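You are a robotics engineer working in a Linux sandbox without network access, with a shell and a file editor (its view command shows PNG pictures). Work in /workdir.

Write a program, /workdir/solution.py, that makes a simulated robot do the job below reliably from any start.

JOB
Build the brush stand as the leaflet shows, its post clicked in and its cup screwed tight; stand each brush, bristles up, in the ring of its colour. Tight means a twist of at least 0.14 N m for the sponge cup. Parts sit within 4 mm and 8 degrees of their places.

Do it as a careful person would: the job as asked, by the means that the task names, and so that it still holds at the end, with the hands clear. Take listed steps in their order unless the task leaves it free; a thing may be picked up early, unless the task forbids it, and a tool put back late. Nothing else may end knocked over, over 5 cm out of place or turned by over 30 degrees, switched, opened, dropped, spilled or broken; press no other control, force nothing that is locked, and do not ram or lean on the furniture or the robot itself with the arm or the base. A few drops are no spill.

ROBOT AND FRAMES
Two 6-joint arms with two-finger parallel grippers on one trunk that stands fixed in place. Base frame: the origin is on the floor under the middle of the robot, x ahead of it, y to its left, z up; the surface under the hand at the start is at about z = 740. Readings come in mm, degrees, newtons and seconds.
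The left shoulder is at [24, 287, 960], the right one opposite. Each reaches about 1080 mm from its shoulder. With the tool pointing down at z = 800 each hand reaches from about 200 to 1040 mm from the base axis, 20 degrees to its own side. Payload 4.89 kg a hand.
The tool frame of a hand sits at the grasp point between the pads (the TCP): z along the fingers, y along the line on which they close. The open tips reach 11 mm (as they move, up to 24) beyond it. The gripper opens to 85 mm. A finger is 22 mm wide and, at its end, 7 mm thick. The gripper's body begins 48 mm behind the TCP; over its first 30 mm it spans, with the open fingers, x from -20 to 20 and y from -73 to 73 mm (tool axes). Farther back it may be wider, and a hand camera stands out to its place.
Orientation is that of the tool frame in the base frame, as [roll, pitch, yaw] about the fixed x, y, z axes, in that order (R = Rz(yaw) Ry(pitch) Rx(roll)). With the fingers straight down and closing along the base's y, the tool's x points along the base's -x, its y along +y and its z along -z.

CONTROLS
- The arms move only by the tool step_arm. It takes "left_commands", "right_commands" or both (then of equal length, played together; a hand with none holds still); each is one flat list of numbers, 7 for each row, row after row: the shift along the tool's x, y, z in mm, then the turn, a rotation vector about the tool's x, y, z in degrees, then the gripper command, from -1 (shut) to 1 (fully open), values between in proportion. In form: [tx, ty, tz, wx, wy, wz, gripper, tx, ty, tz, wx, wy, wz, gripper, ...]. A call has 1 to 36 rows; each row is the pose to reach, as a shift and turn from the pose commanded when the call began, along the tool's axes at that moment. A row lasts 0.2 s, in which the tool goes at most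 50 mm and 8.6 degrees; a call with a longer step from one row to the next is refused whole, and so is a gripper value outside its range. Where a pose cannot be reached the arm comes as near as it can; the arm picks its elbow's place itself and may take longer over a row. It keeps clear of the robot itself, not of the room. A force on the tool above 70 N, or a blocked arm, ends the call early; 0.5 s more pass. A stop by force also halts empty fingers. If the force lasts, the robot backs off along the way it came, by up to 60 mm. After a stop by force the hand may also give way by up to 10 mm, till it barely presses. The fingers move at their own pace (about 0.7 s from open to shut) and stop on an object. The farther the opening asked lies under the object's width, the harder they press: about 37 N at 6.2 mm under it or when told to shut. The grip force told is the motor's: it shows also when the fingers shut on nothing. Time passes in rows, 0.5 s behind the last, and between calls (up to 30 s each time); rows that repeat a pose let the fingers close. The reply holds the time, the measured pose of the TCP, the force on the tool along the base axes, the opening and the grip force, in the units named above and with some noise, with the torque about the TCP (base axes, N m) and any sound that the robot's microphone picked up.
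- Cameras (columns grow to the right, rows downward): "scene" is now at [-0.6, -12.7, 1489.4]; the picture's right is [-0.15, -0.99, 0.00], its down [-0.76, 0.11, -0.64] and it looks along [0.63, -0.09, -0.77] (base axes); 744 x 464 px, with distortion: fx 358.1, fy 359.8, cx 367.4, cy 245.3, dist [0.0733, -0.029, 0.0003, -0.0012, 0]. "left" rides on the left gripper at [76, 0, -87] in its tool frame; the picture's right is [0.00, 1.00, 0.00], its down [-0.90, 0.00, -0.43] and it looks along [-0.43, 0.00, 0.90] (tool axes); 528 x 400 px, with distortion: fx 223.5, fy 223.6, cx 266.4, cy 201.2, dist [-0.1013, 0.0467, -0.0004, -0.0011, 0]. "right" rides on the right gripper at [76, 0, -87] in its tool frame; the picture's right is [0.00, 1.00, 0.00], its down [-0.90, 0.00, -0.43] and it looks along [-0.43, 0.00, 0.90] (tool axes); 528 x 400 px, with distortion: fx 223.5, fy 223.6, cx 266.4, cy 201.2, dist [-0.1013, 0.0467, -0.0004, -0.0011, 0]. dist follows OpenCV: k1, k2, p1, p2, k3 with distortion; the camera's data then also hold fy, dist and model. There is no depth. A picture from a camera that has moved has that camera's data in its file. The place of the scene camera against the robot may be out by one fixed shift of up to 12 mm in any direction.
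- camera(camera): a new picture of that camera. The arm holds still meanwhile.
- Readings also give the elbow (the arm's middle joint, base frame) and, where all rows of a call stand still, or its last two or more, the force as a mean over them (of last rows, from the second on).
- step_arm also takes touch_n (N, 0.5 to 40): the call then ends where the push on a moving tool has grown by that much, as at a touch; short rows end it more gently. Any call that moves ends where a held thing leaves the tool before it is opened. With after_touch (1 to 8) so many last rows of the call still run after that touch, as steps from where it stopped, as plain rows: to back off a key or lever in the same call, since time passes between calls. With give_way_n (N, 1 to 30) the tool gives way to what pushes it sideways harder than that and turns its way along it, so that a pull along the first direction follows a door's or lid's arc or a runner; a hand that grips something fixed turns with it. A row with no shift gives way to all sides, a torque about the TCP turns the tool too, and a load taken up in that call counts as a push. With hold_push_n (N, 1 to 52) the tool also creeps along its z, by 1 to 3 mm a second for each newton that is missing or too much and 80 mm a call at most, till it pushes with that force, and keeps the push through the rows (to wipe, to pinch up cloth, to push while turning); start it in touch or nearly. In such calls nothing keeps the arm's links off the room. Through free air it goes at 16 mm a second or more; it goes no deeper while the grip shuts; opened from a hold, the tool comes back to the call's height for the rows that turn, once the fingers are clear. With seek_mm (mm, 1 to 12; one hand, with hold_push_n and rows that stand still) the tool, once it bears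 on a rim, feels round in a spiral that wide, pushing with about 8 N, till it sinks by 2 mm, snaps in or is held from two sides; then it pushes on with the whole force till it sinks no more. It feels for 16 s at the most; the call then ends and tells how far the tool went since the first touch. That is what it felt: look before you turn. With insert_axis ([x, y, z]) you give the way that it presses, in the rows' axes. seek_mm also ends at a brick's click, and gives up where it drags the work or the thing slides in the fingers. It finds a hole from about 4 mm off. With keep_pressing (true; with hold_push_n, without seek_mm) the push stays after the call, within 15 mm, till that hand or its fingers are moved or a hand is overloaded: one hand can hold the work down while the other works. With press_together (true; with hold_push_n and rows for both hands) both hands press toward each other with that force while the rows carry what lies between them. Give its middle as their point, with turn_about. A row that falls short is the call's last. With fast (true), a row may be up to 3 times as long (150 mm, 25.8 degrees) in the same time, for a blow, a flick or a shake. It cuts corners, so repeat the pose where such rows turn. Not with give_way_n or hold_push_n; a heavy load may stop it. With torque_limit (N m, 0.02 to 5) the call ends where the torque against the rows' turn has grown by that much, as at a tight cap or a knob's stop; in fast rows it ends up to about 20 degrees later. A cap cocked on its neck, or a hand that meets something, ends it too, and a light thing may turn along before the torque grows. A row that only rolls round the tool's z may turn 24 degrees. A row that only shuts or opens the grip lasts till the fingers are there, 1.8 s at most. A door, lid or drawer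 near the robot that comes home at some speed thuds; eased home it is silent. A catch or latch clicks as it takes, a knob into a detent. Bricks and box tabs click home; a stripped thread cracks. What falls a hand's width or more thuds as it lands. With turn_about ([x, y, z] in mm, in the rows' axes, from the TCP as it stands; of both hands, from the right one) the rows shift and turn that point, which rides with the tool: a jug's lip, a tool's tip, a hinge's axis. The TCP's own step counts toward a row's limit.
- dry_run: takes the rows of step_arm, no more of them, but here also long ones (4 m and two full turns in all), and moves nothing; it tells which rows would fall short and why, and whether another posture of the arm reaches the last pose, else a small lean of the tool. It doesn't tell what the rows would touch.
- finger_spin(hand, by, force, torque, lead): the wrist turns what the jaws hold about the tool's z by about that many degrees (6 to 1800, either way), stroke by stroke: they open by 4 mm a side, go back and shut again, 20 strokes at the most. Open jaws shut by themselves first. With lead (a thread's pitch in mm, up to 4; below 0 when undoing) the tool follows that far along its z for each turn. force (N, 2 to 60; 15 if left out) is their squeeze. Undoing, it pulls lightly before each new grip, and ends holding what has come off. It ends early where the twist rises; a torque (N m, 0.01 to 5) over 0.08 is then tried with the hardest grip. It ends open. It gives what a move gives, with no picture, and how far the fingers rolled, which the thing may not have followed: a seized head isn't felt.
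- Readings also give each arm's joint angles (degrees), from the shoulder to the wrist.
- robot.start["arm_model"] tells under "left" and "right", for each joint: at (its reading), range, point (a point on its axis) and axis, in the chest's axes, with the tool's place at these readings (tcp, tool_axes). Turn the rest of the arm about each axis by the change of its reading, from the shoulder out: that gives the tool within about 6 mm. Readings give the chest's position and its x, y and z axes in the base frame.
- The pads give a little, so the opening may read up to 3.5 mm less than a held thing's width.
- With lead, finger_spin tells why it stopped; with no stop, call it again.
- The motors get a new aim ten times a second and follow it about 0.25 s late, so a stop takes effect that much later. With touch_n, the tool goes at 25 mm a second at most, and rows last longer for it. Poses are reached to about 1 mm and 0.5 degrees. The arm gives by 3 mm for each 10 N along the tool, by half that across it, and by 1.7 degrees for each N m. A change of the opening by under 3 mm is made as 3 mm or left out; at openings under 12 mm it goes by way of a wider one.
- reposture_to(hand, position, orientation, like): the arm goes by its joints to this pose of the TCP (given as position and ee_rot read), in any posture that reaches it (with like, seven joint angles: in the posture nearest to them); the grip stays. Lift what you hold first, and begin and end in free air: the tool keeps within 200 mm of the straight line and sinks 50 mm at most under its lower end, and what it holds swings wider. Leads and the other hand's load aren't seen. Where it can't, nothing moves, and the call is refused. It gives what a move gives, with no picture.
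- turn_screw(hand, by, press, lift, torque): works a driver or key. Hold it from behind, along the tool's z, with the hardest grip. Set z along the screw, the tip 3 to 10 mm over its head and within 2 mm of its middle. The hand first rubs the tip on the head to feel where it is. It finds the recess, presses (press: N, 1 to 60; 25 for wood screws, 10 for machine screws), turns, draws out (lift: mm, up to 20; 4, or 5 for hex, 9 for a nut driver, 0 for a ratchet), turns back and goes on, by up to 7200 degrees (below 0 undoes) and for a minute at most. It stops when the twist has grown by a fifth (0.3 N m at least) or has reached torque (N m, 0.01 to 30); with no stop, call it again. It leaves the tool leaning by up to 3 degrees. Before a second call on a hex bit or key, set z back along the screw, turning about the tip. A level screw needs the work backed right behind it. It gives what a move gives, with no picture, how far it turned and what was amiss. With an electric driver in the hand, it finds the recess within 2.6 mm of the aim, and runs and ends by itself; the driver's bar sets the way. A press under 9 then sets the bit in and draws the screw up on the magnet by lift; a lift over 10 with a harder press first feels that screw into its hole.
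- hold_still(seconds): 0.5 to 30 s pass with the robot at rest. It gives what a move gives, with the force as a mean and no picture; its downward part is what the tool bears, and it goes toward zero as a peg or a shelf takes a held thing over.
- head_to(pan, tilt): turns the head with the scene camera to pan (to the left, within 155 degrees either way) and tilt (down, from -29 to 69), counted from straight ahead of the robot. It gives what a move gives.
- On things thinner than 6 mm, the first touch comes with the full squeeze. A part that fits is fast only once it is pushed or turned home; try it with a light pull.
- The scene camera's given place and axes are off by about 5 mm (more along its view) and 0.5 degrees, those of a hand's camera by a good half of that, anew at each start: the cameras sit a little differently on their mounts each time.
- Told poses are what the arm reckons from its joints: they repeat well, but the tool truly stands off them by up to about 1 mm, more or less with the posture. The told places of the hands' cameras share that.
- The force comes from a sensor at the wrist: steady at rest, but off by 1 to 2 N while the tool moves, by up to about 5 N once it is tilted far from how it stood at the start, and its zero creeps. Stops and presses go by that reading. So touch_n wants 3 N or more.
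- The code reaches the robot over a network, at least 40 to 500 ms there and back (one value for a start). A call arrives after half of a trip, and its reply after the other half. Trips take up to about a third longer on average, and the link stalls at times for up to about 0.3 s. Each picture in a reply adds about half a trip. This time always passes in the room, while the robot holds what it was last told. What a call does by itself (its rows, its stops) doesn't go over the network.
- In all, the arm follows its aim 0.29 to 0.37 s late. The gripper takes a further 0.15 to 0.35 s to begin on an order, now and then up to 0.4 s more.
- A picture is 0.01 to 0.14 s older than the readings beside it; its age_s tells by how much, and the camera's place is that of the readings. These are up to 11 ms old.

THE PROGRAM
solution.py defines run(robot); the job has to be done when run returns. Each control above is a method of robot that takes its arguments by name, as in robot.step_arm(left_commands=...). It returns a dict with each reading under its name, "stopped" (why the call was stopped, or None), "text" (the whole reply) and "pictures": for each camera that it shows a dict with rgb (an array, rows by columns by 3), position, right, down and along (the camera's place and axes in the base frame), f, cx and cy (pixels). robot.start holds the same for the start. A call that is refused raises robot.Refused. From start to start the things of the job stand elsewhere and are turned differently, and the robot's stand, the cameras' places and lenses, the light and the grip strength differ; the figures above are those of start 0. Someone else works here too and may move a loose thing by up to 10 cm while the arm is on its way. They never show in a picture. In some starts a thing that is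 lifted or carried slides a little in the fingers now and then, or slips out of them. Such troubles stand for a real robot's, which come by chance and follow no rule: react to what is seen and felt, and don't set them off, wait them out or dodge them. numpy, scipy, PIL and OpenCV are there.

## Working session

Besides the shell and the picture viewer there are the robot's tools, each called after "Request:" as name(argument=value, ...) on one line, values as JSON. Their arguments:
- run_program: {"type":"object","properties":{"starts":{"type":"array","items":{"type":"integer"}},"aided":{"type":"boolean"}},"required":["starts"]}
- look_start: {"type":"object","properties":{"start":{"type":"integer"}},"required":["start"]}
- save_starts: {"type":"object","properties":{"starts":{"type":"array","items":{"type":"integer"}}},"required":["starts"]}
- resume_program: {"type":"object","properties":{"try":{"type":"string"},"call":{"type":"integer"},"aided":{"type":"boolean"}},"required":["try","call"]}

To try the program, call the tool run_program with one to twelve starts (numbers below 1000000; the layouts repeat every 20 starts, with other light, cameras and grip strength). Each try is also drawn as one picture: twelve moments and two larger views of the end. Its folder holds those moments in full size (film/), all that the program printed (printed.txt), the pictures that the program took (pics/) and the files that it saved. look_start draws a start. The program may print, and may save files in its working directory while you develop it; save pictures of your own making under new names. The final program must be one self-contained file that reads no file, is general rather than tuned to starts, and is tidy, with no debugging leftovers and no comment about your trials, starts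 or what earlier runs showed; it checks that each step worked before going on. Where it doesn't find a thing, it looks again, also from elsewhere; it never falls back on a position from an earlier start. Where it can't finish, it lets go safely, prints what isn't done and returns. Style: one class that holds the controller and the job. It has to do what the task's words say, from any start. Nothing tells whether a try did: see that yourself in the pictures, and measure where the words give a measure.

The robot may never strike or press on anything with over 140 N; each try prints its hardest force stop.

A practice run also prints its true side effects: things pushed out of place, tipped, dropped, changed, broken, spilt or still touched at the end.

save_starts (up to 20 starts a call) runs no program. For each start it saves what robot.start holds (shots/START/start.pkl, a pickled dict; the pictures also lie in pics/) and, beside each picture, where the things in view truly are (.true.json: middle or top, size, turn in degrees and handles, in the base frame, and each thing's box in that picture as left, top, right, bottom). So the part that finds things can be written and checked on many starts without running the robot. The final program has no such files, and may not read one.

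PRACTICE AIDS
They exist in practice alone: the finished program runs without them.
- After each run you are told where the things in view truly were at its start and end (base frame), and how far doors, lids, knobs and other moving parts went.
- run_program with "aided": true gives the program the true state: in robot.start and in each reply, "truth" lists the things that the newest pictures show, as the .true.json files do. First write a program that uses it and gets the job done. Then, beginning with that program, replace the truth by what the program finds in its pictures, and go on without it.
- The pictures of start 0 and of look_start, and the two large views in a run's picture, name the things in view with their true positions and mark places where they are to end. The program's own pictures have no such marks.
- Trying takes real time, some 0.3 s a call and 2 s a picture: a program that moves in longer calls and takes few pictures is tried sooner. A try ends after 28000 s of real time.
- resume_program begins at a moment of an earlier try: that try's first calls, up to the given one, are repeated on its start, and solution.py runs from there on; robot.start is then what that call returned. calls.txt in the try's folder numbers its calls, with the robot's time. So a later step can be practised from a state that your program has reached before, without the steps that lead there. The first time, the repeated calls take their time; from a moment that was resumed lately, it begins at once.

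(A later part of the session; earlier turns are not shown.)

```bash
cd /workdir && cat src/c_class.py
```

```text
# ------------------------------------------------------------------- robot

class BrushStand:
    """The controller and the job. A step that fails raises RuntimeError."""

    def __init__(self, robot):
        self.robot = robot
        self.state = dict(robot.start)
        self.aims = {hand: self.tool(hand) for hand in HANDS}
        self.openings = dict.fromkeys(HANDS, OPEN)
        self.mounts = {camera: np.zeros(6) for camera in HANDS + ("scene",)}
        self.poses = {"table": pose(TABLE * Z)}
        self.held = dict.fromkeys(HANDS)
        self.done = []

    # Moving

    def call(self, control, **arguments):
        reply = getattr(self.robot, control)(**arguments)
        self.state.update(reply)
        return reply

    def tool(self, hand):
        axes = Rotation.from_euler("xyz", self.state[hand + "_ee_rot"], degrees=True).as_matrix()
        return pose(self.state[hand + "_position"], axes)

    def path(self, hand, target, step, swing):
        wrist = SIDE[hand] * self.state[hand + "_joint angles"][-1]
        return straight_path(hand, self.aims[hand], target, step, swing, wrist / 2)

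    def commands(self, hand, poses):
        rows, last = [], np.zeros(3)
        for frame in poses:
            step = inverse(self.aims[hand]) @ frame
            swing = Rotation.from_matrix(step[:3, :3]).as_rotvec(degrees=True)
            if np.linalg.norm(swing - last) > 180:
                swing *= 1 - 360 / np.linalg.norm(swing)
            rows += [*step[:3, 3], *swing, 2 * self.openings[hand] / OPEN - 1]
            last = swing
        return {hand + "_commands": [float(value) for value in rows]}

    def play(self, hand, poses, **options):
        """Runs one call of rows and keeps track of the commanded pose."""
        reply = self.call("step_arm", **self.commands(hand, poses), **options)
        tool = self.tool(hand)
        on_aim = gap(tool, poses[-1]) < 0.9 and angle_between(tool, poses[-1]) < 0.6
        self.aims[hand] = poses[-1] if on_aim else tool
        if self.held[hand] and not self.still_holds(hand):
            raise RuntimeError(f"the {self.held[hand].name} left the fingers")
        return reply

    def move(self, hand, target, step=45.0, **options):
        """Moves in a straight line; tells whether the hand came through without a stop."""
        poses = self.path(hand, target, step, 7.4) + [target]
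        while poses:
            far = [angle_between(self.aims[hand], frame) > 90 for frame in poses[:36]]
            count = (far + [True]).index(True)
            if self.play(hand, poses[:count], **options)["stopped"]:
                return False
            if gap(self.tool(hand), poses[count - 1]) > 10:
                return False
            poses = poses[count:]
        return True

    def go(self, hand, target, step=45.0):
        """Moves through free air."""
        if gap(self.aims[hand], target) > 1 or angle_between(self.aims[hand], target) > 0.5:
            if not self.move(hand, target, step):
                raise RuntimeError(f"the {hand} hand was held up")

    def shift(self, hand, by, step=5.0, **options):
        return self.move(hand, shifted(self.aims[hand], by), step, **options)

    def load(self, hand):
        """The upward force on a hand at rest."""
        return self.call("hold_still", seconds=0.5)[hand + "_contact_force"][2]

    def unload(self, hand):
        """Moves up or down until the hand neither presses nor pulls."""
        for _ in range(4):
            force = self.load(hand)
            if abs(force + 0.5) < 2:
                return
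            self.shift(hand, 0.35 * (force + 0.5) * Z)

    def travel(self, hand, target):
        """Goes up, across and down, as high as the things on the way require."""
        start, held = self.aims[hand], self.held[hand]
        lowest = max(start[2, 3], target[2, 3])
        for height in np.arange(lowest, max(lowest + 1, 1150), 20):
            tools = straight_path(hand, raised(start, height), raised(target, height), 20, 10)
            balls = [arm_balls(hand, tool, self.openings[hand]) for tool in tools]
            if held:
                balls += [np.pad(carry(tool @ held.frame, SHAPES[held.name].skin), ((0, 0), (0, 1)))
                          for tool in tools]
            if room_for(np.vstack(balls), self.poses).min() > 17:
                break
        for corner in (raised(start, height), raised(target, height), target):
            self.go(hand, corner)

    def can_reach(self, hand, *targets):
        above = raised(targets[0], max(self.aims[hand][2, 3], targets[0][2, 3]))
        poses = self.path(hand, above, 250, 60) + list(targets)
        return "fall short" not in self.robot.dry_run(**self.commands(hand, poses))["text"]

    def grip(self, hand, opening):
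        self.openings[hand] = min(opening, OPEN)
        self.play(hand, [self.aims[hand]] * 2)

    def still_holds(self, hand):
        name = self.held[hand].name
        if name == "egg":
            return self.state[hand + "_grasp_force"] > 0.8
        return abs(self.state[hand + "_opening"] - SHAPES[name].width) < 4.5

    def feel(self, hand, reach):
        """Feels round for a hole with the held thing, then takes the push off again."""
        aim = self.aims[hand]
        self.play(hand, [aim] * 3, hold_push_n=8, seek_mm=reach,
                  insert_axis=[float(value) for value in -aim[2, :3]])
        self.unload(hand)

    def park(self, hand):
        """Takes a hand to its own side, from where it looks at the stand."""
        spot = self.poses["foot"][:3, 3] + (-30, SIDE[hand] * 400, 280)
        target = pose(spot, tool_axes(-SIDE[hand] * 85, 25))
        if gap(self.tool(hand), target) > 30:
            self.travel(hand, target)

    # Looking

    def view(self, camera, picture):
        hands = [(self.tool(hand), self.state[hand + "_opening"]) for hand in HANDS]
        return make_view(picture, self.mounts[camera], hands)

    def look(self, camera):
        return self.view(camera, self.call("camera", camera=camera)["pictures"][camera])

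    def look_from(self, hand, targets):
        """Views from those of some poses that the hand can reach."""
        views = []
        for target in targets:
            if crowding(hand, [target], OPEN, self.poses) < 0.02 and self.can_reach(hand, target):
                self.travel(hand, target)
                views.append(self.look(hand))
        return views

    def free_of(self, views, names):
        """The views with what these things and the held ones hide marked as unseen."""
        things = [(name, self.poses[name]) for name in names]
        things += [(held.name, self.tool(hand) @ held.frame)
                   for hand, held in self.held.items() if held]
        bodies = [carry(frame, one.points) for name, frame in things for one in SHAPES[name].pieces]
        return [without(view, bodies) for view in views]

    def calibrate(self, hand):
        """Finds how the hand's camera sits, with the pale table behind the open fingers."""
        picture, best = self.robot.start["pictures"][hand], 0.0
        for shift in ((-80, 80 * SIDE[hand], 30), (-60, 80 * SIDE[hand], 0), None):
            error, share = mount_error(picture)
            if share > best:
                self.mounts[hand], best = error, share
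            if best > 0.7 or not shift:
                return
            self.shift(hand, shift, 45)
            picture = self.call("camera", camera=hand)["pictures"][hand]

    def floor(self, spot):
        """The height of what a thing would rest on at a spot."""
        height = TABLE
        for name in ("board", "block", "foot") + ("disc",) * ("disc" in self.done):
            if name in self.poses:
                frame = self.poses[name]
                if distance_to(name, frame, [(spot[0], spot[1], frame[2, 3] + 3)])[0] < 6:
                    height = frame[2, 3] + SHAPES[name].pieces[0].points[:, 2].max()
        return height

    def sightings(self, views, name, middle, reach):
        """Where a thing may be: (likeness, name, pose) for each patch of its colour."""
        shape, found = SHAPES[name], []
        loose = bool(shape.width)
        for tilt in (0,) * (name not in BRUSHES) + shape.tilts:
            height = TABLE + ((16 if tilt else 26) if loose else shape.length / 2)
            for spot in patches(views, name, tilt, height, middle, reach):
                floor = self.floor(spot) if loose else TABLE
                sunk = 12 if name == "post" and not tilt else 0
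                found.append(fit_resting(views, name, spot, floor - sunk, tilt))
        return [(score, name, frame) for score, frame in sorted(found, key=lambda one: -one[0])
                if score > shape.seen and self.unclaimed(name, frame)]

    def unclaimed(self, name, frame):
        """Whether no other loose thing is known to be where this one would be."""
        centre = [carry(frame, middle_of(name))]
        return all(distance_to(other, self.poses[other], centre) > 3
                   for other in (*PARTS, *BRUSHES) if other in self.poses and SHAPES[name].width)

    def search(self, views, names, middle, reach):
        """Finds things in pictures, each at a place of its own; gives those not found."""
        missing = list(names)
        found = [one for name in names for one in self.sightings(views, name, middle, reach)]
        for _, name, frame in sorted(found, key=lambda one: -one[0]):
            if name in missing and self.unclaimed(name, frame):
                missing.remove(name)
                self.poses[name] = frame
        return missing

    def sweep(self, hand, spot):
        """Views from above, all round a spot."""
        self.openings[hand] = OPEN
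        corners = ((-130, -110), (0, -110), (0, 110), (-130, 110))
        return self.look_from(hand, [pose((spot[0] + x, spot[1] + y, 990), tool_axes(0))
                                     for x, y in corners])

    def study(self, hand, name):
        """Looks at a loose thing from close by; False if it isn't near where it was seen."""
        centre = carry(self.poses[name], middle_of(name))
        self.openings[hand] = OPEN
        views = self.look_from(hand, [facing(centre, 215, yaw, 15) for yaw in (-60, 0, 60)])
        del self.poses[name]
        views = self.free_of(views, self.done)
        if not views or self.search(views, [name], centre, (70, 70)):
            return False
        frame = self.poses[name]
        if lies(frame):
            frame = levelled(name, refine(views, name, level_moves(name, frame), (5, 5, 8, 1, 5, 5)))
        else:
            if name == "post":
                frame = pose(frame[:3, 3], self.poses["board"][:3, :3])
            frame = refine(views, name, level_moves(name, frame), (5, 5, 3)[:2 + (name == "disc")])
        self.poses[name] = frame
        return True

    def find(self, hand, name, middle):
        """Looks for a loose thing round a place, and then farther out."""
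        self.poses.pop(name, None)
        for shift in ((0, 0), (-150, -200), (-150, 200), (150, -200), (150, 200)):
            spot = middle[:2] + shift
            views = self.free_of(self.sweep(hand, spot), self.done)
            found = self.sightings(views, name, spot, (300, 280)) if views else []
            for _, _, self.poses[name] in found[:3]:
                if self.study(hand, name):
                    return
        raise RuntimeError(f"the {name} was not found")

    def measure(self, name, views, riders=()):
        """Fits a resting thing anew and moves along the things that stand in it.

        False if the last of the views doesn't show it there."""
        frame = before = self.poses[name]
        turns = name in ("foot", "disc", "block") or lies(frame)
        score, near = climb(views[-1:], name, level_moves(name, frame), (3, 3, 3)[:2 + turns])
        if score < SHAPES[name].seen:
            return False
        if gap(near, frame) > 5:
            frame, views = near, views[-1:]
        self.poses[name] = refine(views, name, level_moves(name, frame), (5, 5, 5)[:2 + turns])
        for rider in riders:
            self.poses[rider] = self.poses[name] @ inverse(before) @ self.poses[rider]
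        return True

    def in_block(self):
        """The brushes that stand in the block."""
        return [name for name in BRUSHES if name in self.poses and not lies(self.poses[name])
                and distance_to("block", self.poses["block"], self.poses[name][None, :3, 3])[0] < 0]

    def confirm(self, name, views):
        """Measures a thing that the hand is coming to. How far away a standing brush is,
        its block tells better than its outline."""
        if name not in self.in_block():
            return self.measure(name, views)
        frame, across = self.poses[name], views[-1].frame[:3, 0] * (1, 1, 0)
        score, near = climb(views[-1:], name, lambda by: shifted(frame, by * across), (2,))
        if score < SHAPES[name].seen or gap(near, frame) > 4:
            return False
        self.poses[name] = near
        return True

    def locate(self, name, views):
        """Finds the foot, the board or the block exactly, near where it was seen."""
        if not views or self.search(views, [name], self.poses[name][:2, 3], (220, 220)):
            raise RuntimeError(f"the {name} is not where it was")
        self.poses[name] = refine(views, name, level_moves(name, self.poses[name]), (5, 5, 5))

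    def overview(self):
        """Finds the foot, the board and the block roughly, with the head's camera."""
        view = self.view("scene", self.robot.start["pictures"]["scene"])
        for pan in (0, 20, -20, None):
            if not self.search([view], ["foot"], (580, 0), (300, 600)):
                if not self.search([view], ["board", "block"], self.poses["foot"][:2, 3], (230, 450)):
                    return
            if pan is None:
                raise RuntimeError("the foot, the board or the block is not in view")
            for hand in HANDS:
                self.go(hand, pose((450, SIDE[hand] * 560, 1080), tool_axes(0)))
            self.call("head_to", pan=pan, tilt=50)
            view = self.look("scene")

    def find_foot(self, hand):
        top = carry(self.poses["foot"], 22 * Z)
        self.locate("foot", self.look_from(hand, [facing(top, 290, yaw, 10) for yaw in (-40, 20)]))

    def find_brushes(self, hand):
        """Finds the block, and which brush stands in which of its holes."""
        top = carry(self.poses["block"], 60 * Z)
        views = self.look_from(hand, [facing(top, 300, yaw, 25) for yaw in (-20, 35, 80)])
        self.locate("block", views)
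        holes = [pose(hole) for hole in carry(self.poses["block"], BLOCK_HOLES)]
        names = [name for name in BRUSHES if name not in self.done]
        scores = np.array([[likeness(views, name, hole) for hole in holes] for name in names])
        for name, hole in zip(names, linear_sum_assignment(-scores)[1]):
            self.poses[name] = holes[hole]

    def find_parts(self, hand):
        middle = self.poses["board"][:3, 3]
        views = self.sweep(hand, middle)
        self.locate("board", views)
        if self.search(views, ["disc"], middle, (200, 180)):
            self.find(hand, "disc", middle)
        names = [name for name in PARTS if name != "disc"]
        for name in self.search(self.free_of(views, ["disc"]), names, middle, (300, 280)):
            self.find(hand, name, middle)

    def survey(self):
        for hand in HANDS:
            self.calibrate(hand)
        self.overview()
        self.poses["leaflet"] = pose(self.poses["foot"][:3, 3] + 160 * X, turn(Y, 35))
        self.park("left")
        self.find_brushes("right")
        self.park("right")
        self.find_foot("left")
        self.poses["leaflet"] = self.poses["foot"] @ pose(168 * X, turn(Y, 35))
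        self.find_parts("left")

    def check_stand(self, hand):
        """Measures where the stand is now, by its disc once that is on."""
        name = "disc" if "disc" in self.done else "foot"
        others = [other for other in self.done if other != name]
        before = dict(self.poses)
        hidden = self.held[hand] and self.held[hand].name == "disc"
        views = self.free_of([self.look(OTHER[hand] if hidden else hand)], others)
        if not self.measure(name, views, {"foot", *others} - {name}):
            raise RuntimeError("the stand is not where it was")
        if hidden and gap(before[name], self.poses[name]) < 6:
            self.poses = before

    def check_grip(self, hand):
        """Measures how the held thing sits between the fingers."""
        self.look(hand)

    # Handling

    def seat(self, name):
        """Where a thing belongs."""
        if name in BRUSHES:
            return raised(self.poses["disc"] @ pose(ring_place(name)), TABLE + BRUSH_HEIGHTS[0])
        return raised(self.poses["foot"], TABLE + PARTS[name][0])

    def choose_grasp(self, hand, name, targets):
        """The best pair of ways to take a thing and to set it down at one of some targets."""
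        shape, frame, pairs = SHAPES[name], self.poses[name], []
        every = range(0, 360, 180 if name == "post" else 15)
        frames, leans = [frame], LYING_LEANS if lies(frame) else shape.leans
        if lies(targets[0]):
            leans = [side * (tilt_of(frame) + more) for more in (0, 15, -15, 30) for side in (1, -1)]
        elif lies(frame) and "sleeve" in name:
            frames.append(frame @ pose(shape.length * Z, turn(X, 180)))
        for frame, (rank, lean) in product(frames, enumerate(leans)):
            depth, above = grasp_depth(name, frame, lean), [0 if lean > 0 else 180]
            takes = ways_to_hold(hand, name, frame, above if lies(frame) else every, lean, depth,
                                 self.poses)
            for order, target in enumerate(targets if takes else []):
                puts = ways_to_hold(hand, name, target, above if lies(target) else every, lean,
                                    depth, self.poses)
                pairs += [(take.cost + put.cost + 0.04 * (rank + order), take, put)
                          for take in takes for put in puts if (put.yaw - take.yaw) % shape.alike == 0]
        for _, *ways in sorted(pairs, key=lambda pair: pair[0]):
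            if all(self.in_reach(hand, way) for way in ways):
                return ways
        return None

    def in_reach(self, hand, way):
        if way.in_reach is None:
            way.in_reach = self.can_reach(hand, shifted(way.tool, 150 * Z),
                                          backed_off(way.tool, READY), way.tool)
        return way.in_reach

    def pick(self, hand, name, targets):
        """Takes a thing, looking at it on the way in; gives the target that the grip suits."""
        ways = self.choose_grasp(hand, name, targets)
        if not ways:
            return None
        take, put = ways
        self.poses[name] = take.tool @ inverse(take.grasp)
        self.openings[hand] = take.opening
        self.travel(hand, backed_off(take.tool, READY))
        views = []
        for back in (30, 0, None):
            views.append(self.look(hand))
            if not self.confirm(name, views):
                raise RuntimeError(f"the {name} is not where it was")
            tool = self.poses[name] @ take.grasp
            if gap(tool, take.tool) > 7:
                raise RuntimeError(f"the {name} has moved")
            if back is not None and not self.move(hand, backed_off(tool, back), 8, touch_n=5):
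                raise RuntimeError(f"something is in the way to the {name}")
        origin = self.poses.pop(name)
        self.held[hand] = SimpleNamespace(
            name=name, frame=between_pads(name, inverse(self.tool(hand)) @ origin), origin=origin,
            spin=pose(axes=turn(Z, put.yaw - take.yaw)), opening=put.opening)
        self.grip(hand, 31 if name == "egg" else 0)
        if not self.shift(hand, 16 * Z, touch_n=5):
            self.shift(hand, (tool[2, 3] - self.aims[hand][2, 3]) * Z)
            self.release(hand, origin)
            raise RuntimeError(f"the {name} does not come up")
        return put.tool @ inverse(put.grasp)

    def holding_at(self, hand, target, up=0.0):
        """The tool's pose that brings the held thing to a target, or that much over it."""
        held = self.held[hand]
        return shifted(target, up * Z) @ held.spin @ inverse(held.frame)

    def height(self, hand):
        """How high the held thing's underside is over the table."""
        return (self.tool(hand) @ self.held[hand].frame)[2, 3] - TABLE

    def lower(self, hand, height, force=4, step=5.0):
        """Lowers the held thing to a height, or until it touches."""
        return self.shift(hand, (height - self.height(hand)) * Z, step, touch_n=force)

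    def hover(self, hand, target, up):
        """Brings the held thing's underside exactly over a target."""
        self.go(hand, self.holding_at(hand, target, up + 4), 15)
        for _ in range(2):
            off = (target - self.tool(hand) @ self.held[hand].frame)[:2, 3]
            if np.linalg.norm(off) > 0.45:
                self.shift(hand, np.append(0.8 * off, -2))

    def enter_ring(self, hand):
        """Eases a brush's tip through the disc, which bears only a light touch."""
        for _ in range(3):
            if self.lower(hand, BRUSH_HEIGHTS[1] - 9, 3, 1.0):
                return True
        return False

    def insert(self, hand, name):
        """Brings the held thing over its place and down into it."""
        seat, entry, limit = PARTS.get(name, BRUSH_HEIGHTS)
        goal = seat + SLIDE.get(name, -4.0)
        for attempt in range(3):
            self.travel(hand, self.holding_at(hand, self.seat(name), entry - seat + 25))
            self.check_stand(hand)
            self.check_grip(hand)
            self.hover(hand, self.seat(name), entry - seat + 4)
            if name in BRUSHES and not self.enter_ring(hand):
                continue
            self.lower(hand, goal)
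            for _ in range(2):
                if limit < self.height(hand):
                    self.lower(hand, goal, 6, 2.0)
            at_foot = self.height(hand) < 26
            if self.height(hand) > limit and (at_foot or name in PARTS):
                self.feel(hand, 2.5 if name in BRUSHES else 4)
                self.lower(hand, goal)
            if self.height(hand) <= limit:
                return
        raise RuntimeError(f"the {name} does not go in")

    def click(self, hand):
        """Presses the post home and tries it with a light pull."""
        for force in (20, 28):
            self.lower(hand, -15, force, 1.0)
            self.unload(hand)
            self.shift(hand, 3 * Z)
            if self.load(hand) < -3:
                self.unload(hand)
                return True
        return False

    def screw(self, hand):
        """Spins the cup down its thread until it is tight; the fingers end open."""
        for _ in range(5):
            reply = self.call("finger_spin", hand=hand, by=720, force=15, torque=0.2, lead=0.8)
            self.aims[hand] = self.tool(hand)
            if "rose to the torque" in (reply["stopped"] or ""):
                return True
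        return False

    def release(self, hand, place):
        """Lets go of the held thing at a place and backs away from it."""
        held, self.held[hand] = self.held[hand], None
        self.poses[held.name] = place
        self.grip(hand, held.opening)
        self.go(hand, backed_off(self.aims[hand], READY), 20)

    def put_down(self, hand, place):
        self.travel(hand, self.holding_at(hand, place, 20))
        self.lower(hand, place[2, 3] - TABLE - 3, 3, 2.0)
        self.release(hand, place)

    def free_places(self, name, tilt):
        """Poses for a thing on the emptiest parts of the board; lying, it points away."""
        spots = carry(self.poses["board"], [(x, y, 16) for x in (0, -60, 60) for y in (0, -45, 45)])
        if tilt and SHAPES[name].length > 100:
            spots = spots[:1]
        others = [other for other in PARTS if other in self.poses and other != name]
        room = np.min([distance_to(other, self.poses[other], spots) for other in others + ["foot"]], 0)
        return [resting(name, spots[index], spots[index, 2], yaw, tilt)
                for index in np.argsort(-np.minimum(room, 90), kind="stable")[:2]
                for yaw in ((60, -60, 0) if tilt else (0,))]

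    def in_place(self, hand, name):
        return likeness([self.look(hand)], name, self.seat(name)) > 0.6 * SHAPES[name].seen

    def fetch(self, hand, name):
        """Takes a thing so that it can be fitted, setting it down more handily first if need be."""
        for _ in range(3):
            if name not in self.in_block():
                last = self.poses[name][:3, 3]
                if not self.study(hand, name):
                    self.find(hand, name, last)
            frame = self.poses[name]
            if name == "cup" and lies(frame):
                place = self.pick(hand, name, self.free_places(name, 0))
            elif self.pick(hand, name, [shifted(self.seat(name), SLIDE.get(name, 0.0) * Z)]) is None:
                place = None
            else:
                return
            if place is None and lies(frame):
                place = self.pick(hand, name, self.free_places(name, tilt_of(frame)))
            if place is None:
                break
            self.put_down(hand, place)
        raise RuntimeError(f"there is no free way to take the {name}")

    def install(self, hand, name):
        """Takes one thing to its place on the stand."""
        if not self.held[hand]:
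            self.fetch(hand, name)
        self.insert(hand, name)
        if name == "post" and not self.click(hand):
            print("the post does not click in")
        if name == "cup" and not self.screw(hand):
            print("the cup does not get tight")
        self.release(hand, self.seat(name))
        if not self.in_place(hand, name):
            raise RuntimeError(f"the {name} is not seen in its place")
        self.done.append(name)
        self.check_stand(hand)

    def recover(self, hand, name):
        """Gets the hand clear after a step has failed."""
        held = self.held[hand]
        if held and self.still_holds(hand):
            self.shift(hand, 40 * Z, touch_n=6)
        elif held:
            self.held[hand] = None
            self.shift(hand, 60 * Z, 30)
            self.find(hand, name, self.tool(hand)[:3, 3])
        else:
            self.go(hand, backed_off(self.aims[hand], READY), 20)

    def run(self):
        self.survey()
        for hand, names in (("left", PARTS), ("right", BRUSH_ORDER)):
            for name in names:
                for attempt in range(3):
                    try:
                        self.install(hand, name)
                        break
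                    except RuntimeError as trouble:
                        print(f"{trouble}; trying again")
                        self.recover(hand, name)
                else:
                    raise RuntimeError(name)
            self.park(hand)


def run(robot):
    BrushStand(robot).run()
```

```bash
cd /workdir && cat src/b_see.py
```

```text
# ------------------------------------------------------------------ seeing

def project(view, points):
    local = (np.asarray(points, float) - view.frame[:3, 3]) @ view.frame[:3, :3]
    depth = np.maximum(local[..., 2], 5.0)
    x, y = local[..., 0] / depth, local[..., 1] / depth
    k1, k2, p1, p2 = view.dist[:4]
    square = np.minimum(x * x + y * y, 2.5)
    scale = 1 + square * (k1 + k2 * square + 2 * (p1 * y + p2 * x) / np.maximum(square, 1e-9))
    bent = np.stack([x * scale + p2 * square, y * scale + p1 * square], -1)
    return (bent * view.focal + view.centre).astype(np.float32)


def sample(image, pixels):
    """Values at a 2-D array of pixel places; zero outside the picture."""
    return cv2.remap(image, pixels.astype(np.float32), None, cv2.INTER_LINEAR)


def ground(middle, reach, step, height):
    """A level grid of points round a place."""
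    x, y = np.meshgrid(np.arange(-reach[0], reach[0], step) + middle[0],
                       np.arange(-reach[1], reach[1], step) + middle[1], indexing="ij")
    return np.stack([x, y, np.full_like(x, height)], -1)


def without(view, bodies):
    """The view with what lies behind some convex bodies marked as unseen."""
    hidden = np.zeros(view.seen.shape, np.uint8)
    for points in bodies:
        if carry(inverse(view.frame), points)[:, 2].min() > 5:
            hull = cv2.convexHull(np.clip(project(view, points), -3000, 3000))
            cv2.fillConvexPoly(hidden, hull.round().astype(np.int32), 1)
    seen = view.seen * (1 - cv2.dilate(hidden, np.ones((3, 3), np.uint8)))
    return SimpleNamespace(**{**vars(view), "seen": seen, "sums": {}})


def make_view(picture, mount_error=np.zeros(6), hands=()):
    """A picture with its camera; `hands` are (pose, opening) pairs that hide the scene."""
    left, _, right = np.linalg.svd(np.array([picture[k] for k in ("right", "down", "along")]).T)
    view = SimpleNamespace(
        frame=nudged(pose(picture["position"], left @ right), mount_error),
        focal=np.array([picture["f"], picture.get("fy", picture["f"])]),
        centre=np.array([picture["cx"], picture["cy"]]), dist=picture.get("dist", np.zeros(5)),
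        rgb=cv2.GaussianBlur(picture["rgb"].astype(np.float32), (0, 0), 0.6),
        seen=np.ones(picture["rgb"].shape[:2], np.float32), maps={})
    table = sample(view.rgb, project(view, ground((560, 0), (260, 650), 8.0, TABLE))).reshape(-1, 3)
    pale = table[(table.min(1) > 0.74 * table.max(1)) & (table.min(1) > 70)]
    if len(pale) < 30:
        pale = view.rgb[::4, ::4].reshape(-1, 3)
    view.white = np.median(pale[pale.sum(1) >= np.percentile(pale.sum(1), 55)], 0)
    level = np.log((view.rgb + 4) / (view.white + 4))
    warm, yellow = level[..., 0] - level[..., 1], level[..., 1] - level[..., 2]
    view.hue, view.chroma = np.degrees(np.arctan2(yellow, warm)), np.hypot(warm, yellow)
    view.light = level.mean(2)
    return without(view, [carry(tool, [(x, y, z) for y, z in outline for x in (-half, half)])
                          for tool, opening in hands for outline, half in gripper_parts(opening)])


def colour_map(view, colour):
    """How much each pixel has of a colour, from 0 to 1."""
    def above(value, limit, blur):
        return np.clip(0.5 + (value - limit) / blur, 0, 1)

    if colour not in view.maps:
        if colour == "hollow":
            around = cv2.morphologyEx(view.light, cv2.MORPH_CLOSE, np.ones((35, 35), np.uint8))
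            share = above(around - view.light, 0.2, 0.2)
        elif colour == "laden wood":
            share = np.max([colour_map(view, one) for one in ("wood", "black", "gold")], 0)
        else:
            hue, spread, dull, vivid, dark, bright = COLOURS[colour]
            share = (above(view.chroma, dull, 0.5 * abs(dull) if dull < 0.25 else 0.12)
                     * above(vivid, view.chroma, 0.12)
                     * above(view.light, dark, 0.3) * above(bright, view.light, 0.3))
            if spread < 180:
                share = share * above(spread, abs(wrap(view.hue - hue)), 10)
        view.maps[colour] = share.astype(np.float32)
    return view.maps[colour]


def covered(view, colour, points):
    """The amount of a colour and the visible area within the outline of some points."""
    if colour not in view.sums:
        both = np.dstack([colour_map(view, colour) * view.seen, view.seen])
        view.sums[colour] = np.cumsum(both, 1) - both / 2
    hull = cv2.convexHull(project(view, points))[:, 0]
    hull = np.roll(hull, -hull[:, 1].argmin(), 0)
    last = hull[:, 1].argmax()
    down, up = hull[:last + 1], np.vstack([hull[:1], hull[:last - 1:-1]])
    step = (hull[last, 1] - hull[0, 1]) / 24
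    rows = hull[0, 1] + step * (np.arange(24) + 0.5)
    ends = np.empty((2, 24, 2), np.float32)
    ends[0, :, 0] = np.interp(rows, down[:, 1], down[:, 0])
    ends[1, :, 0] = np.interp(rows, up[:, 1], up[:, 0])
    ends[..., 0] = np.clip(ends[..., 0], 0, view.seen.shape[1] - 1)
    ends[..., 1] = rows
    sums = sample(view.sums[colour], ends)
    return abs((sums[0] - sums[1]).sum(0)) * step


def likeness(views, name, frame):
    """How well a thing at a pose explains the pictures: near 1 if well, near 0 if not."""
    total = weights = 0.0
    for one in SHAPES[name].pieces:
        points, halo = carry(frame, one.points), carry(frame, one.halo)
        inside, band = np.zeros(2), np.zeros(2)
        for view in views:
            if (points[0] - view.frame[:3, 3]) @ view.frame[:3, 2] > 20:
                within = covered(view, one.colour, points)
                inside += within
                band += covered(view, one.colour, halo) - within
        weight = one.weight * inside[1] / (inside[1] + 15)
        total += weight * (inside[0] / (inside[1] + 15) - band[0] / (band[1] + 5))
        weights += weight
    return total / max(weights, 0.5)


def find_edges(view, pixels, normals, reach, colour=None):
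    """The strongest step along each normal, and whether it is a clear one."""
    offsets = np.arange(-reach - 1, reach + 1.01, 0.25)
    lines = pixels[:, None] + offsets[:, None] * normals[:, None]
    shades = sample(view.rgb, lines)
    steps = np.linalg.norm(shades[:, 8:] - shades[:, :-8], axis=2)
    merit, offsets = steps / (steps.max(1, keepdims=True) + 10), offsets[4:-4]
    if colour:
        share = sample(colour_map(view, colour), lines)
        merit = merit + 1.5 * (share[:, :-8] - share[:, 8:])
    best = (merit - 0.3 * (offsets / reach) ** 2).argmax(1)
    near = steps * (abs(offsets - offsets[best][:, None]) < 1.3)
    peak = np.clip(near - 0.7 * near.max(1, keepdims=True), 0, None) + 1e-9
    found = (peak * offsets).sum(1) / peak.sum(1)
    clear = (near.max(1) > 14) & (sample(view.seen, lines[:, ::2]).min(1) > 0.5)
    return pixels + found[:, None] * normals, clear


def outline(view, part, frame):
    """Points along the outline of a piece (own frame), and its normals in the picture."""
    pixels = project(view, carry(frame, part.points))
    order = cv2.convexHull(pixels, returnPoints=False)[:, 0]
    order = np.append(order, order[0])
    sides = np.diff(pixels[order], axis=0)
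    walked = np.append(0, np.cumsum(np.linalg.norm(sides, axis=1) + 1e-6))
    stops = np.linspace(0, walked[-1], int(np.clip(walked[-1] / 4, 8, 70)), endpoint=False)
    side = np.searchsorted(walked, stops, "right") - 1
    points = np.column_stack([np.interp(stops, walked, c) for c in part.points[order].T])
    return points, sides[side, ::-1] * (1, -1) / np.diff(walked)[side, None]


def outline_edges(view, name, frame, reach):
    """Points of a thing's outline with the edges seen next to them."""
    matches = []
    for one in SHAPES[name].pieces:
        points, normals = outline(view, one, frame)
        pixels = project(view, carry(frame, points))
        edges, clear = find_edges(view, pixels, normals, reach, one.colour)
        matches.append((points[clear], normals[clear], edges[clear]))
    return [np.vstack(column) for column in zip(*matches)]


def edge_share(view, name, frame):
    """How much of a thing's visible outline is seen as an edge; this holds in shadow too."""
    points, normals = outline(view, SHAPES[name].pieces[0], frame)
    pixels = project(view, carry(frame, points))
    edges, clear = find_edges(view, pixels, normals, 5)
    off = np.linalg.norm(edges - pixels, axis=1)
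    return np.sum(clear * np.where(off < 1.7, 1, -0.4)) / (sample(view.seen, pixels[None]).sum() + 5)


def refine(views, name, place, spread, reaches=(4, 2.5, 2)):
    """Fits place(values) to the edges seen; `spread` says how far each value may stray.

    Blur makes outlines look wider or narrower, so their growth is fitted along."""
    spread = np.append(spread, 0.5)
    values = np.zeros(len(spread))
    for reach in reaches:
        matches = [outline_edges(view, name, place(values[:-1]), reach) for view in views]

        def misfit(trial):
            frame = place(trial[:-1])
            off = np.concatenate([((project(view, carry(frame, points)) - edges) * normals).sum(1)
                                  for view, (points, normals, edges) in zip(views, matches)])
            off, scale = off + trial[-1], 0.25 * reach
            robust = np.sign(off) * np.sqrt(np.log1p((off / scale) ** 2)) * scale
            return np.append(robust, trial / spread)

        steps = 0.03 * np.eye(len(values))
        values = least_squares(misfit, values, max_nfev=12, jac=lambda at: np.column_stack(
            [(misfit(at + step) - misfit(at - step)) / 0.06 for step in steps])).x
    return place(values[:-1])


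def climb(views, name, place, steps):
    """Searches round place(0) for the pose with the best likeness."""
    start = np.vstack([np.zeros(len(steps)), np.diag(steps)])
    best = minimize(lambda values: -likeness(views, name, place(values)), start[0],
                    method="Nelder-Mead",
                    options={"initial_simplex": start, "xatol": 0.3, "fatol": 0.004, "maxfev": 130})
    return -best.fun, place(best.x)


def middle_of(name):
    return Z * SHAPES[name].length / 2


def level_moves(name, frame):
    """place(x, y, yaw, z, roll, pitch): a thing moved in the base frame, about its middle."""
    middle = carry(frame, middle_of(name))

    def place(values):
        x, y, yaw, z, roll, pitch = np.append(values, np.zeros(6 - len(values)))
        return nudged(pose(middle), np.array([x, y, z, roll, pitch, yaw])) @ shifted(frame, -middle)
    return place


def grip_moves(name, tool, held):
    """place(along, pitch, across, spin): a held thing moved between the pads."""
    grip = tool @ held @ pose(SHAPES[name].grip * Z)
    hinge = held[1, :3]

    def place(values):
        along, pitch, across, spin = np.append(values, np.zeros(4 - len(values)))
        slid = pose(across * np.cross(hinge, Z) + along * Z, turn(hinge, pitch) @ turn(Z, spin))
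        return grip @ slid @ pose(-SHAPES[name].grip * Z)
    return place


def near_side(view, frame, radius, heights):
    """A narrow band of points up the side of a long thing that faces the camera (own frame)."""
    towards = (inverse(frame) @ view.frame)[:3, 3] * (1, 1, 0)
    towards /= np.linalg.norm(towards)
    line = radius * towards + np.linspace(-2, 2, 9)[:, None] * np.cross(Z, towards)
    return line + np.asarray(heights, float)[:, None, None] * Z


def shades(view, frame, radius, heights):
    """The colours along such a band, as logarithms."""
    points = carry(frame, near_side(view, frame, radius, heights))
    return np.log(sample(view.rgb, project(view, points)).mean(1) + 12)


def fit_long(view, name, place, before):
    """The pose of a held post or brush, from where its lower end is seen and from how far the
    marks above the fingers have shifted since `before`, a view and pose of it as it was taken."""
    frame, heights = place([0]), np.arange(-24, 24.1, 0.25)
    radius, middle = (4.5, 108) if name == "post" else (SHAPES[name].width / 2, 116)
    marks = [np.linalg.norm(np.gradient(shades(*seen, radius, middle + heights), axis=0), axis=1)
             for seen in ((view, frame), before)]
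    now, then = (np.sqrt(one) - np.sqrt(one).mean() for one in marks)
    match = np.correlate(now, then, "same")
    rise = heights[np.where(abs(heights) < 12, match, -np.inf).argmax()]

    end = 3.5 if name == "post" else 0.6 * radius
    colours = shades(view, frame, end, heights)
    colours -= 0.6 * colours.mean(1, keepdims=True)
    steps = np.linalg.norm(colours[12:] - colours[:-12], axis=1) * (abs(heights[6:-6]) < 17)
    last = np.flatnonzero(steps >= min(0.11, steps.max()))[-1]
    tip = heights[6:-6][np.where(np.arange(len(steps)) > last - 12, steps, 0).argmax()]

    def rows(at, lower, upper):
        points = np.vstack([near_side(view, frame, end, [lower])[:, 4],
                            near_side(view, frame, radius, [upper])[:, 4]])
        return project(view, carry(at, points))[:, 1]

    start = rows(frame, 0, middle)
    slopes = np.column_stack([rows(place(step), 0, middle) - start for step in np.eye(2)])
    return place(np.linalg.solve(slopes, rows(frame, tip, middle + rise) - start))


def resting(name, spot, floor, yaw=0.0, tilt=0.0):
    """The pose of a thing whose middle is over a spot and that touches the floor."""
    axes = turn(Z, yaw) @ turn(Y, tilt)
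    lowest = (SHAPES[name].points @ axes[2]).min() if tilt else 0.0
    return pose(np.append(spot[:2] - (axes @ middle_of(name))[:2], floor - lowest), axes)


def levelled(name, frame):
    """The same lying thing, with its y axis level."""
    middle, (x, y, _) = carry(frame, middle_of(name)), frame[:3, 2]
    axes = turn(Z, np.degrees(np.arctan2(y, x))) @ turn(Y, tilt_of(frame))
    return pose(middle - axes @ middle_of(name), axes)


def yaws_of(name, tilt):
    return range(0, (360 if tilt else SHAPES[name].alike) - 5, 12)


def fit_resting(views, name, spot, floor, tilt=0.0):
    """The likeness and pose of a thing that rests near a spot, standing or lying."""
    yaws = yaws_of(name, tilt)
    turns = len(yaws) > 1
    for _ in range(1 + turns):
        frame = max((resting(name, spot, floor, yaw, tilt) for yaw in yaws),
                    key=lambda trial: likeness(views, name, trial))
        score, frame = climb(views, name, level_moves(name, frame), (5, 5, 6)[:2 + turns])
        spot = carry(frame, middle_of(name))
    return score, frame


def patches(views, name, tilt, height, middle, reach):
    """Spots where the pictures, seen from above, agree on a thing's colour and outline."""
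    main = SHAPES[name].pieces[0]
    width = np.ptp(main.points, axis=0)[:2].min()
    step = max(2.0, width / 35)
    grid = ground(middle, reach, step, height)
    share = seen = merit = 0.0
    for view in views:
        pixels = project(view, grid)
        seen = seen + sample(view.seen, pixels)
        share = share + sample(colour_map(view, main.colour) * view.seen, pixels)
    share = (share / (seen + 0.3)).astype(np.float32)
    for yaw in yaws_of(name, tilt):
        outline = carry(resting(name, np.zeros(2), 0, yaw, tilt), main.points)[:, 1::-1] / step
        half = int(abs(outline).max()) + 7
        inside = np.zeros((2 * half + 1,) * 2, np.float32)
        cv2.fillConvexPoly(inside, cv2.convexHull((outline + half).round().astype(np.int32)), 1)
        band = cv2.dilate(inside, cv2.getStructuringElement(cv2.MORPH_ELLIPSE, (11, 11))) - inside
        merit = np.maximum(merit, cv2.filter2D(share, -1, inside / inside.sum() - band / band.sum(),
                                               borderType=cv2.BORDER_CONSTANT))
    window = np.ones((2 * int(max(width, 30) / step / 2) + 1,) * 2, np.uint8)
    peaks = np.argwhere((merit == cv2.dilate(merit, window)) & (merit > max(0.12, merit.max() / 3)))
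    return [grid[i, j] for i, j in sorted(peaks, key=lambda at: -merit[at[0], at[1]])[:4]]


def mount_error(picture):
    """How a hand camera sits on its mount, from the open gripper's outline in its picture.

    Also gives the share of that outline which was found in place."""
    view = make_view(picture)
    grey = view.rgb.mean(2)
    along = np.linspace(0, 1, 8)[:, None, None]
    points = (GRIPPER_EDGES[:, 0] * (1 - along) + GRIPPER_EDGES[:, 1] * along).reshape(-1, 3)
    runs = np.tile(GRIPPER_EDGES[:, 1] - GRIPPER_EDGES[:, 0], (len(along), 1))
    points, runs = np.vstack([points, points * (1, -1, 1)]), np.vstack([runs, runs * (-1, 1, -1)])

    def pixels(error, shift=0.0):
        view.frame = nudged(CAMERA_MOUNT, error)
        return project(view, points + shift)

    error = np.zeros(6)
    normals = (pixels(error, 0.05 * runs) - pixels(error))[:, ::-1] * (1, -1)
    normals /= np.linalg.norm(normals, axis=1, keepdims=True)
    shifts = np.mgrid[-7:7.1:0.7, -7:7.1:0.7, -12:12.1:1].reshape(3, -1).T
    trials = pixels(error, -(shifts @ CAMERA_MOUNT[:3, :3].T)[:, None])
    contrast = sample(grey, trials + 2 * normals) - sample(grey, trials - 2 * normals)
    error[:3] = shifts[np.clip(contrast, -20, 60).sum(1).argmax()]
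    view.maps["dark"] = np.clip(1 - grey / view.white.mean(), 0, 1)
    for reach in (3, 2, 2):
        edges, clear = find_edges(view, pixels(error), normals, reach, "dark")

        def misfit(trial):
            off = ((pixels(trial) - edges) * normals).sum(1) * clear
            return np.append(off / 0.3, trial / (4, 4, 8, 0.35, 0.35, 0.35))

        error = least_squares(misfit, error, loss="cauchy", jac=lambda at: np.column_stack(
            [(misfit(at + step) - misfit(at - step)) / 0.04 for step in 0.02 * np.eye(6)])).x
    return error, np.mean(clear & (abs(misfit(error)[:-6]) < 1.5))
```

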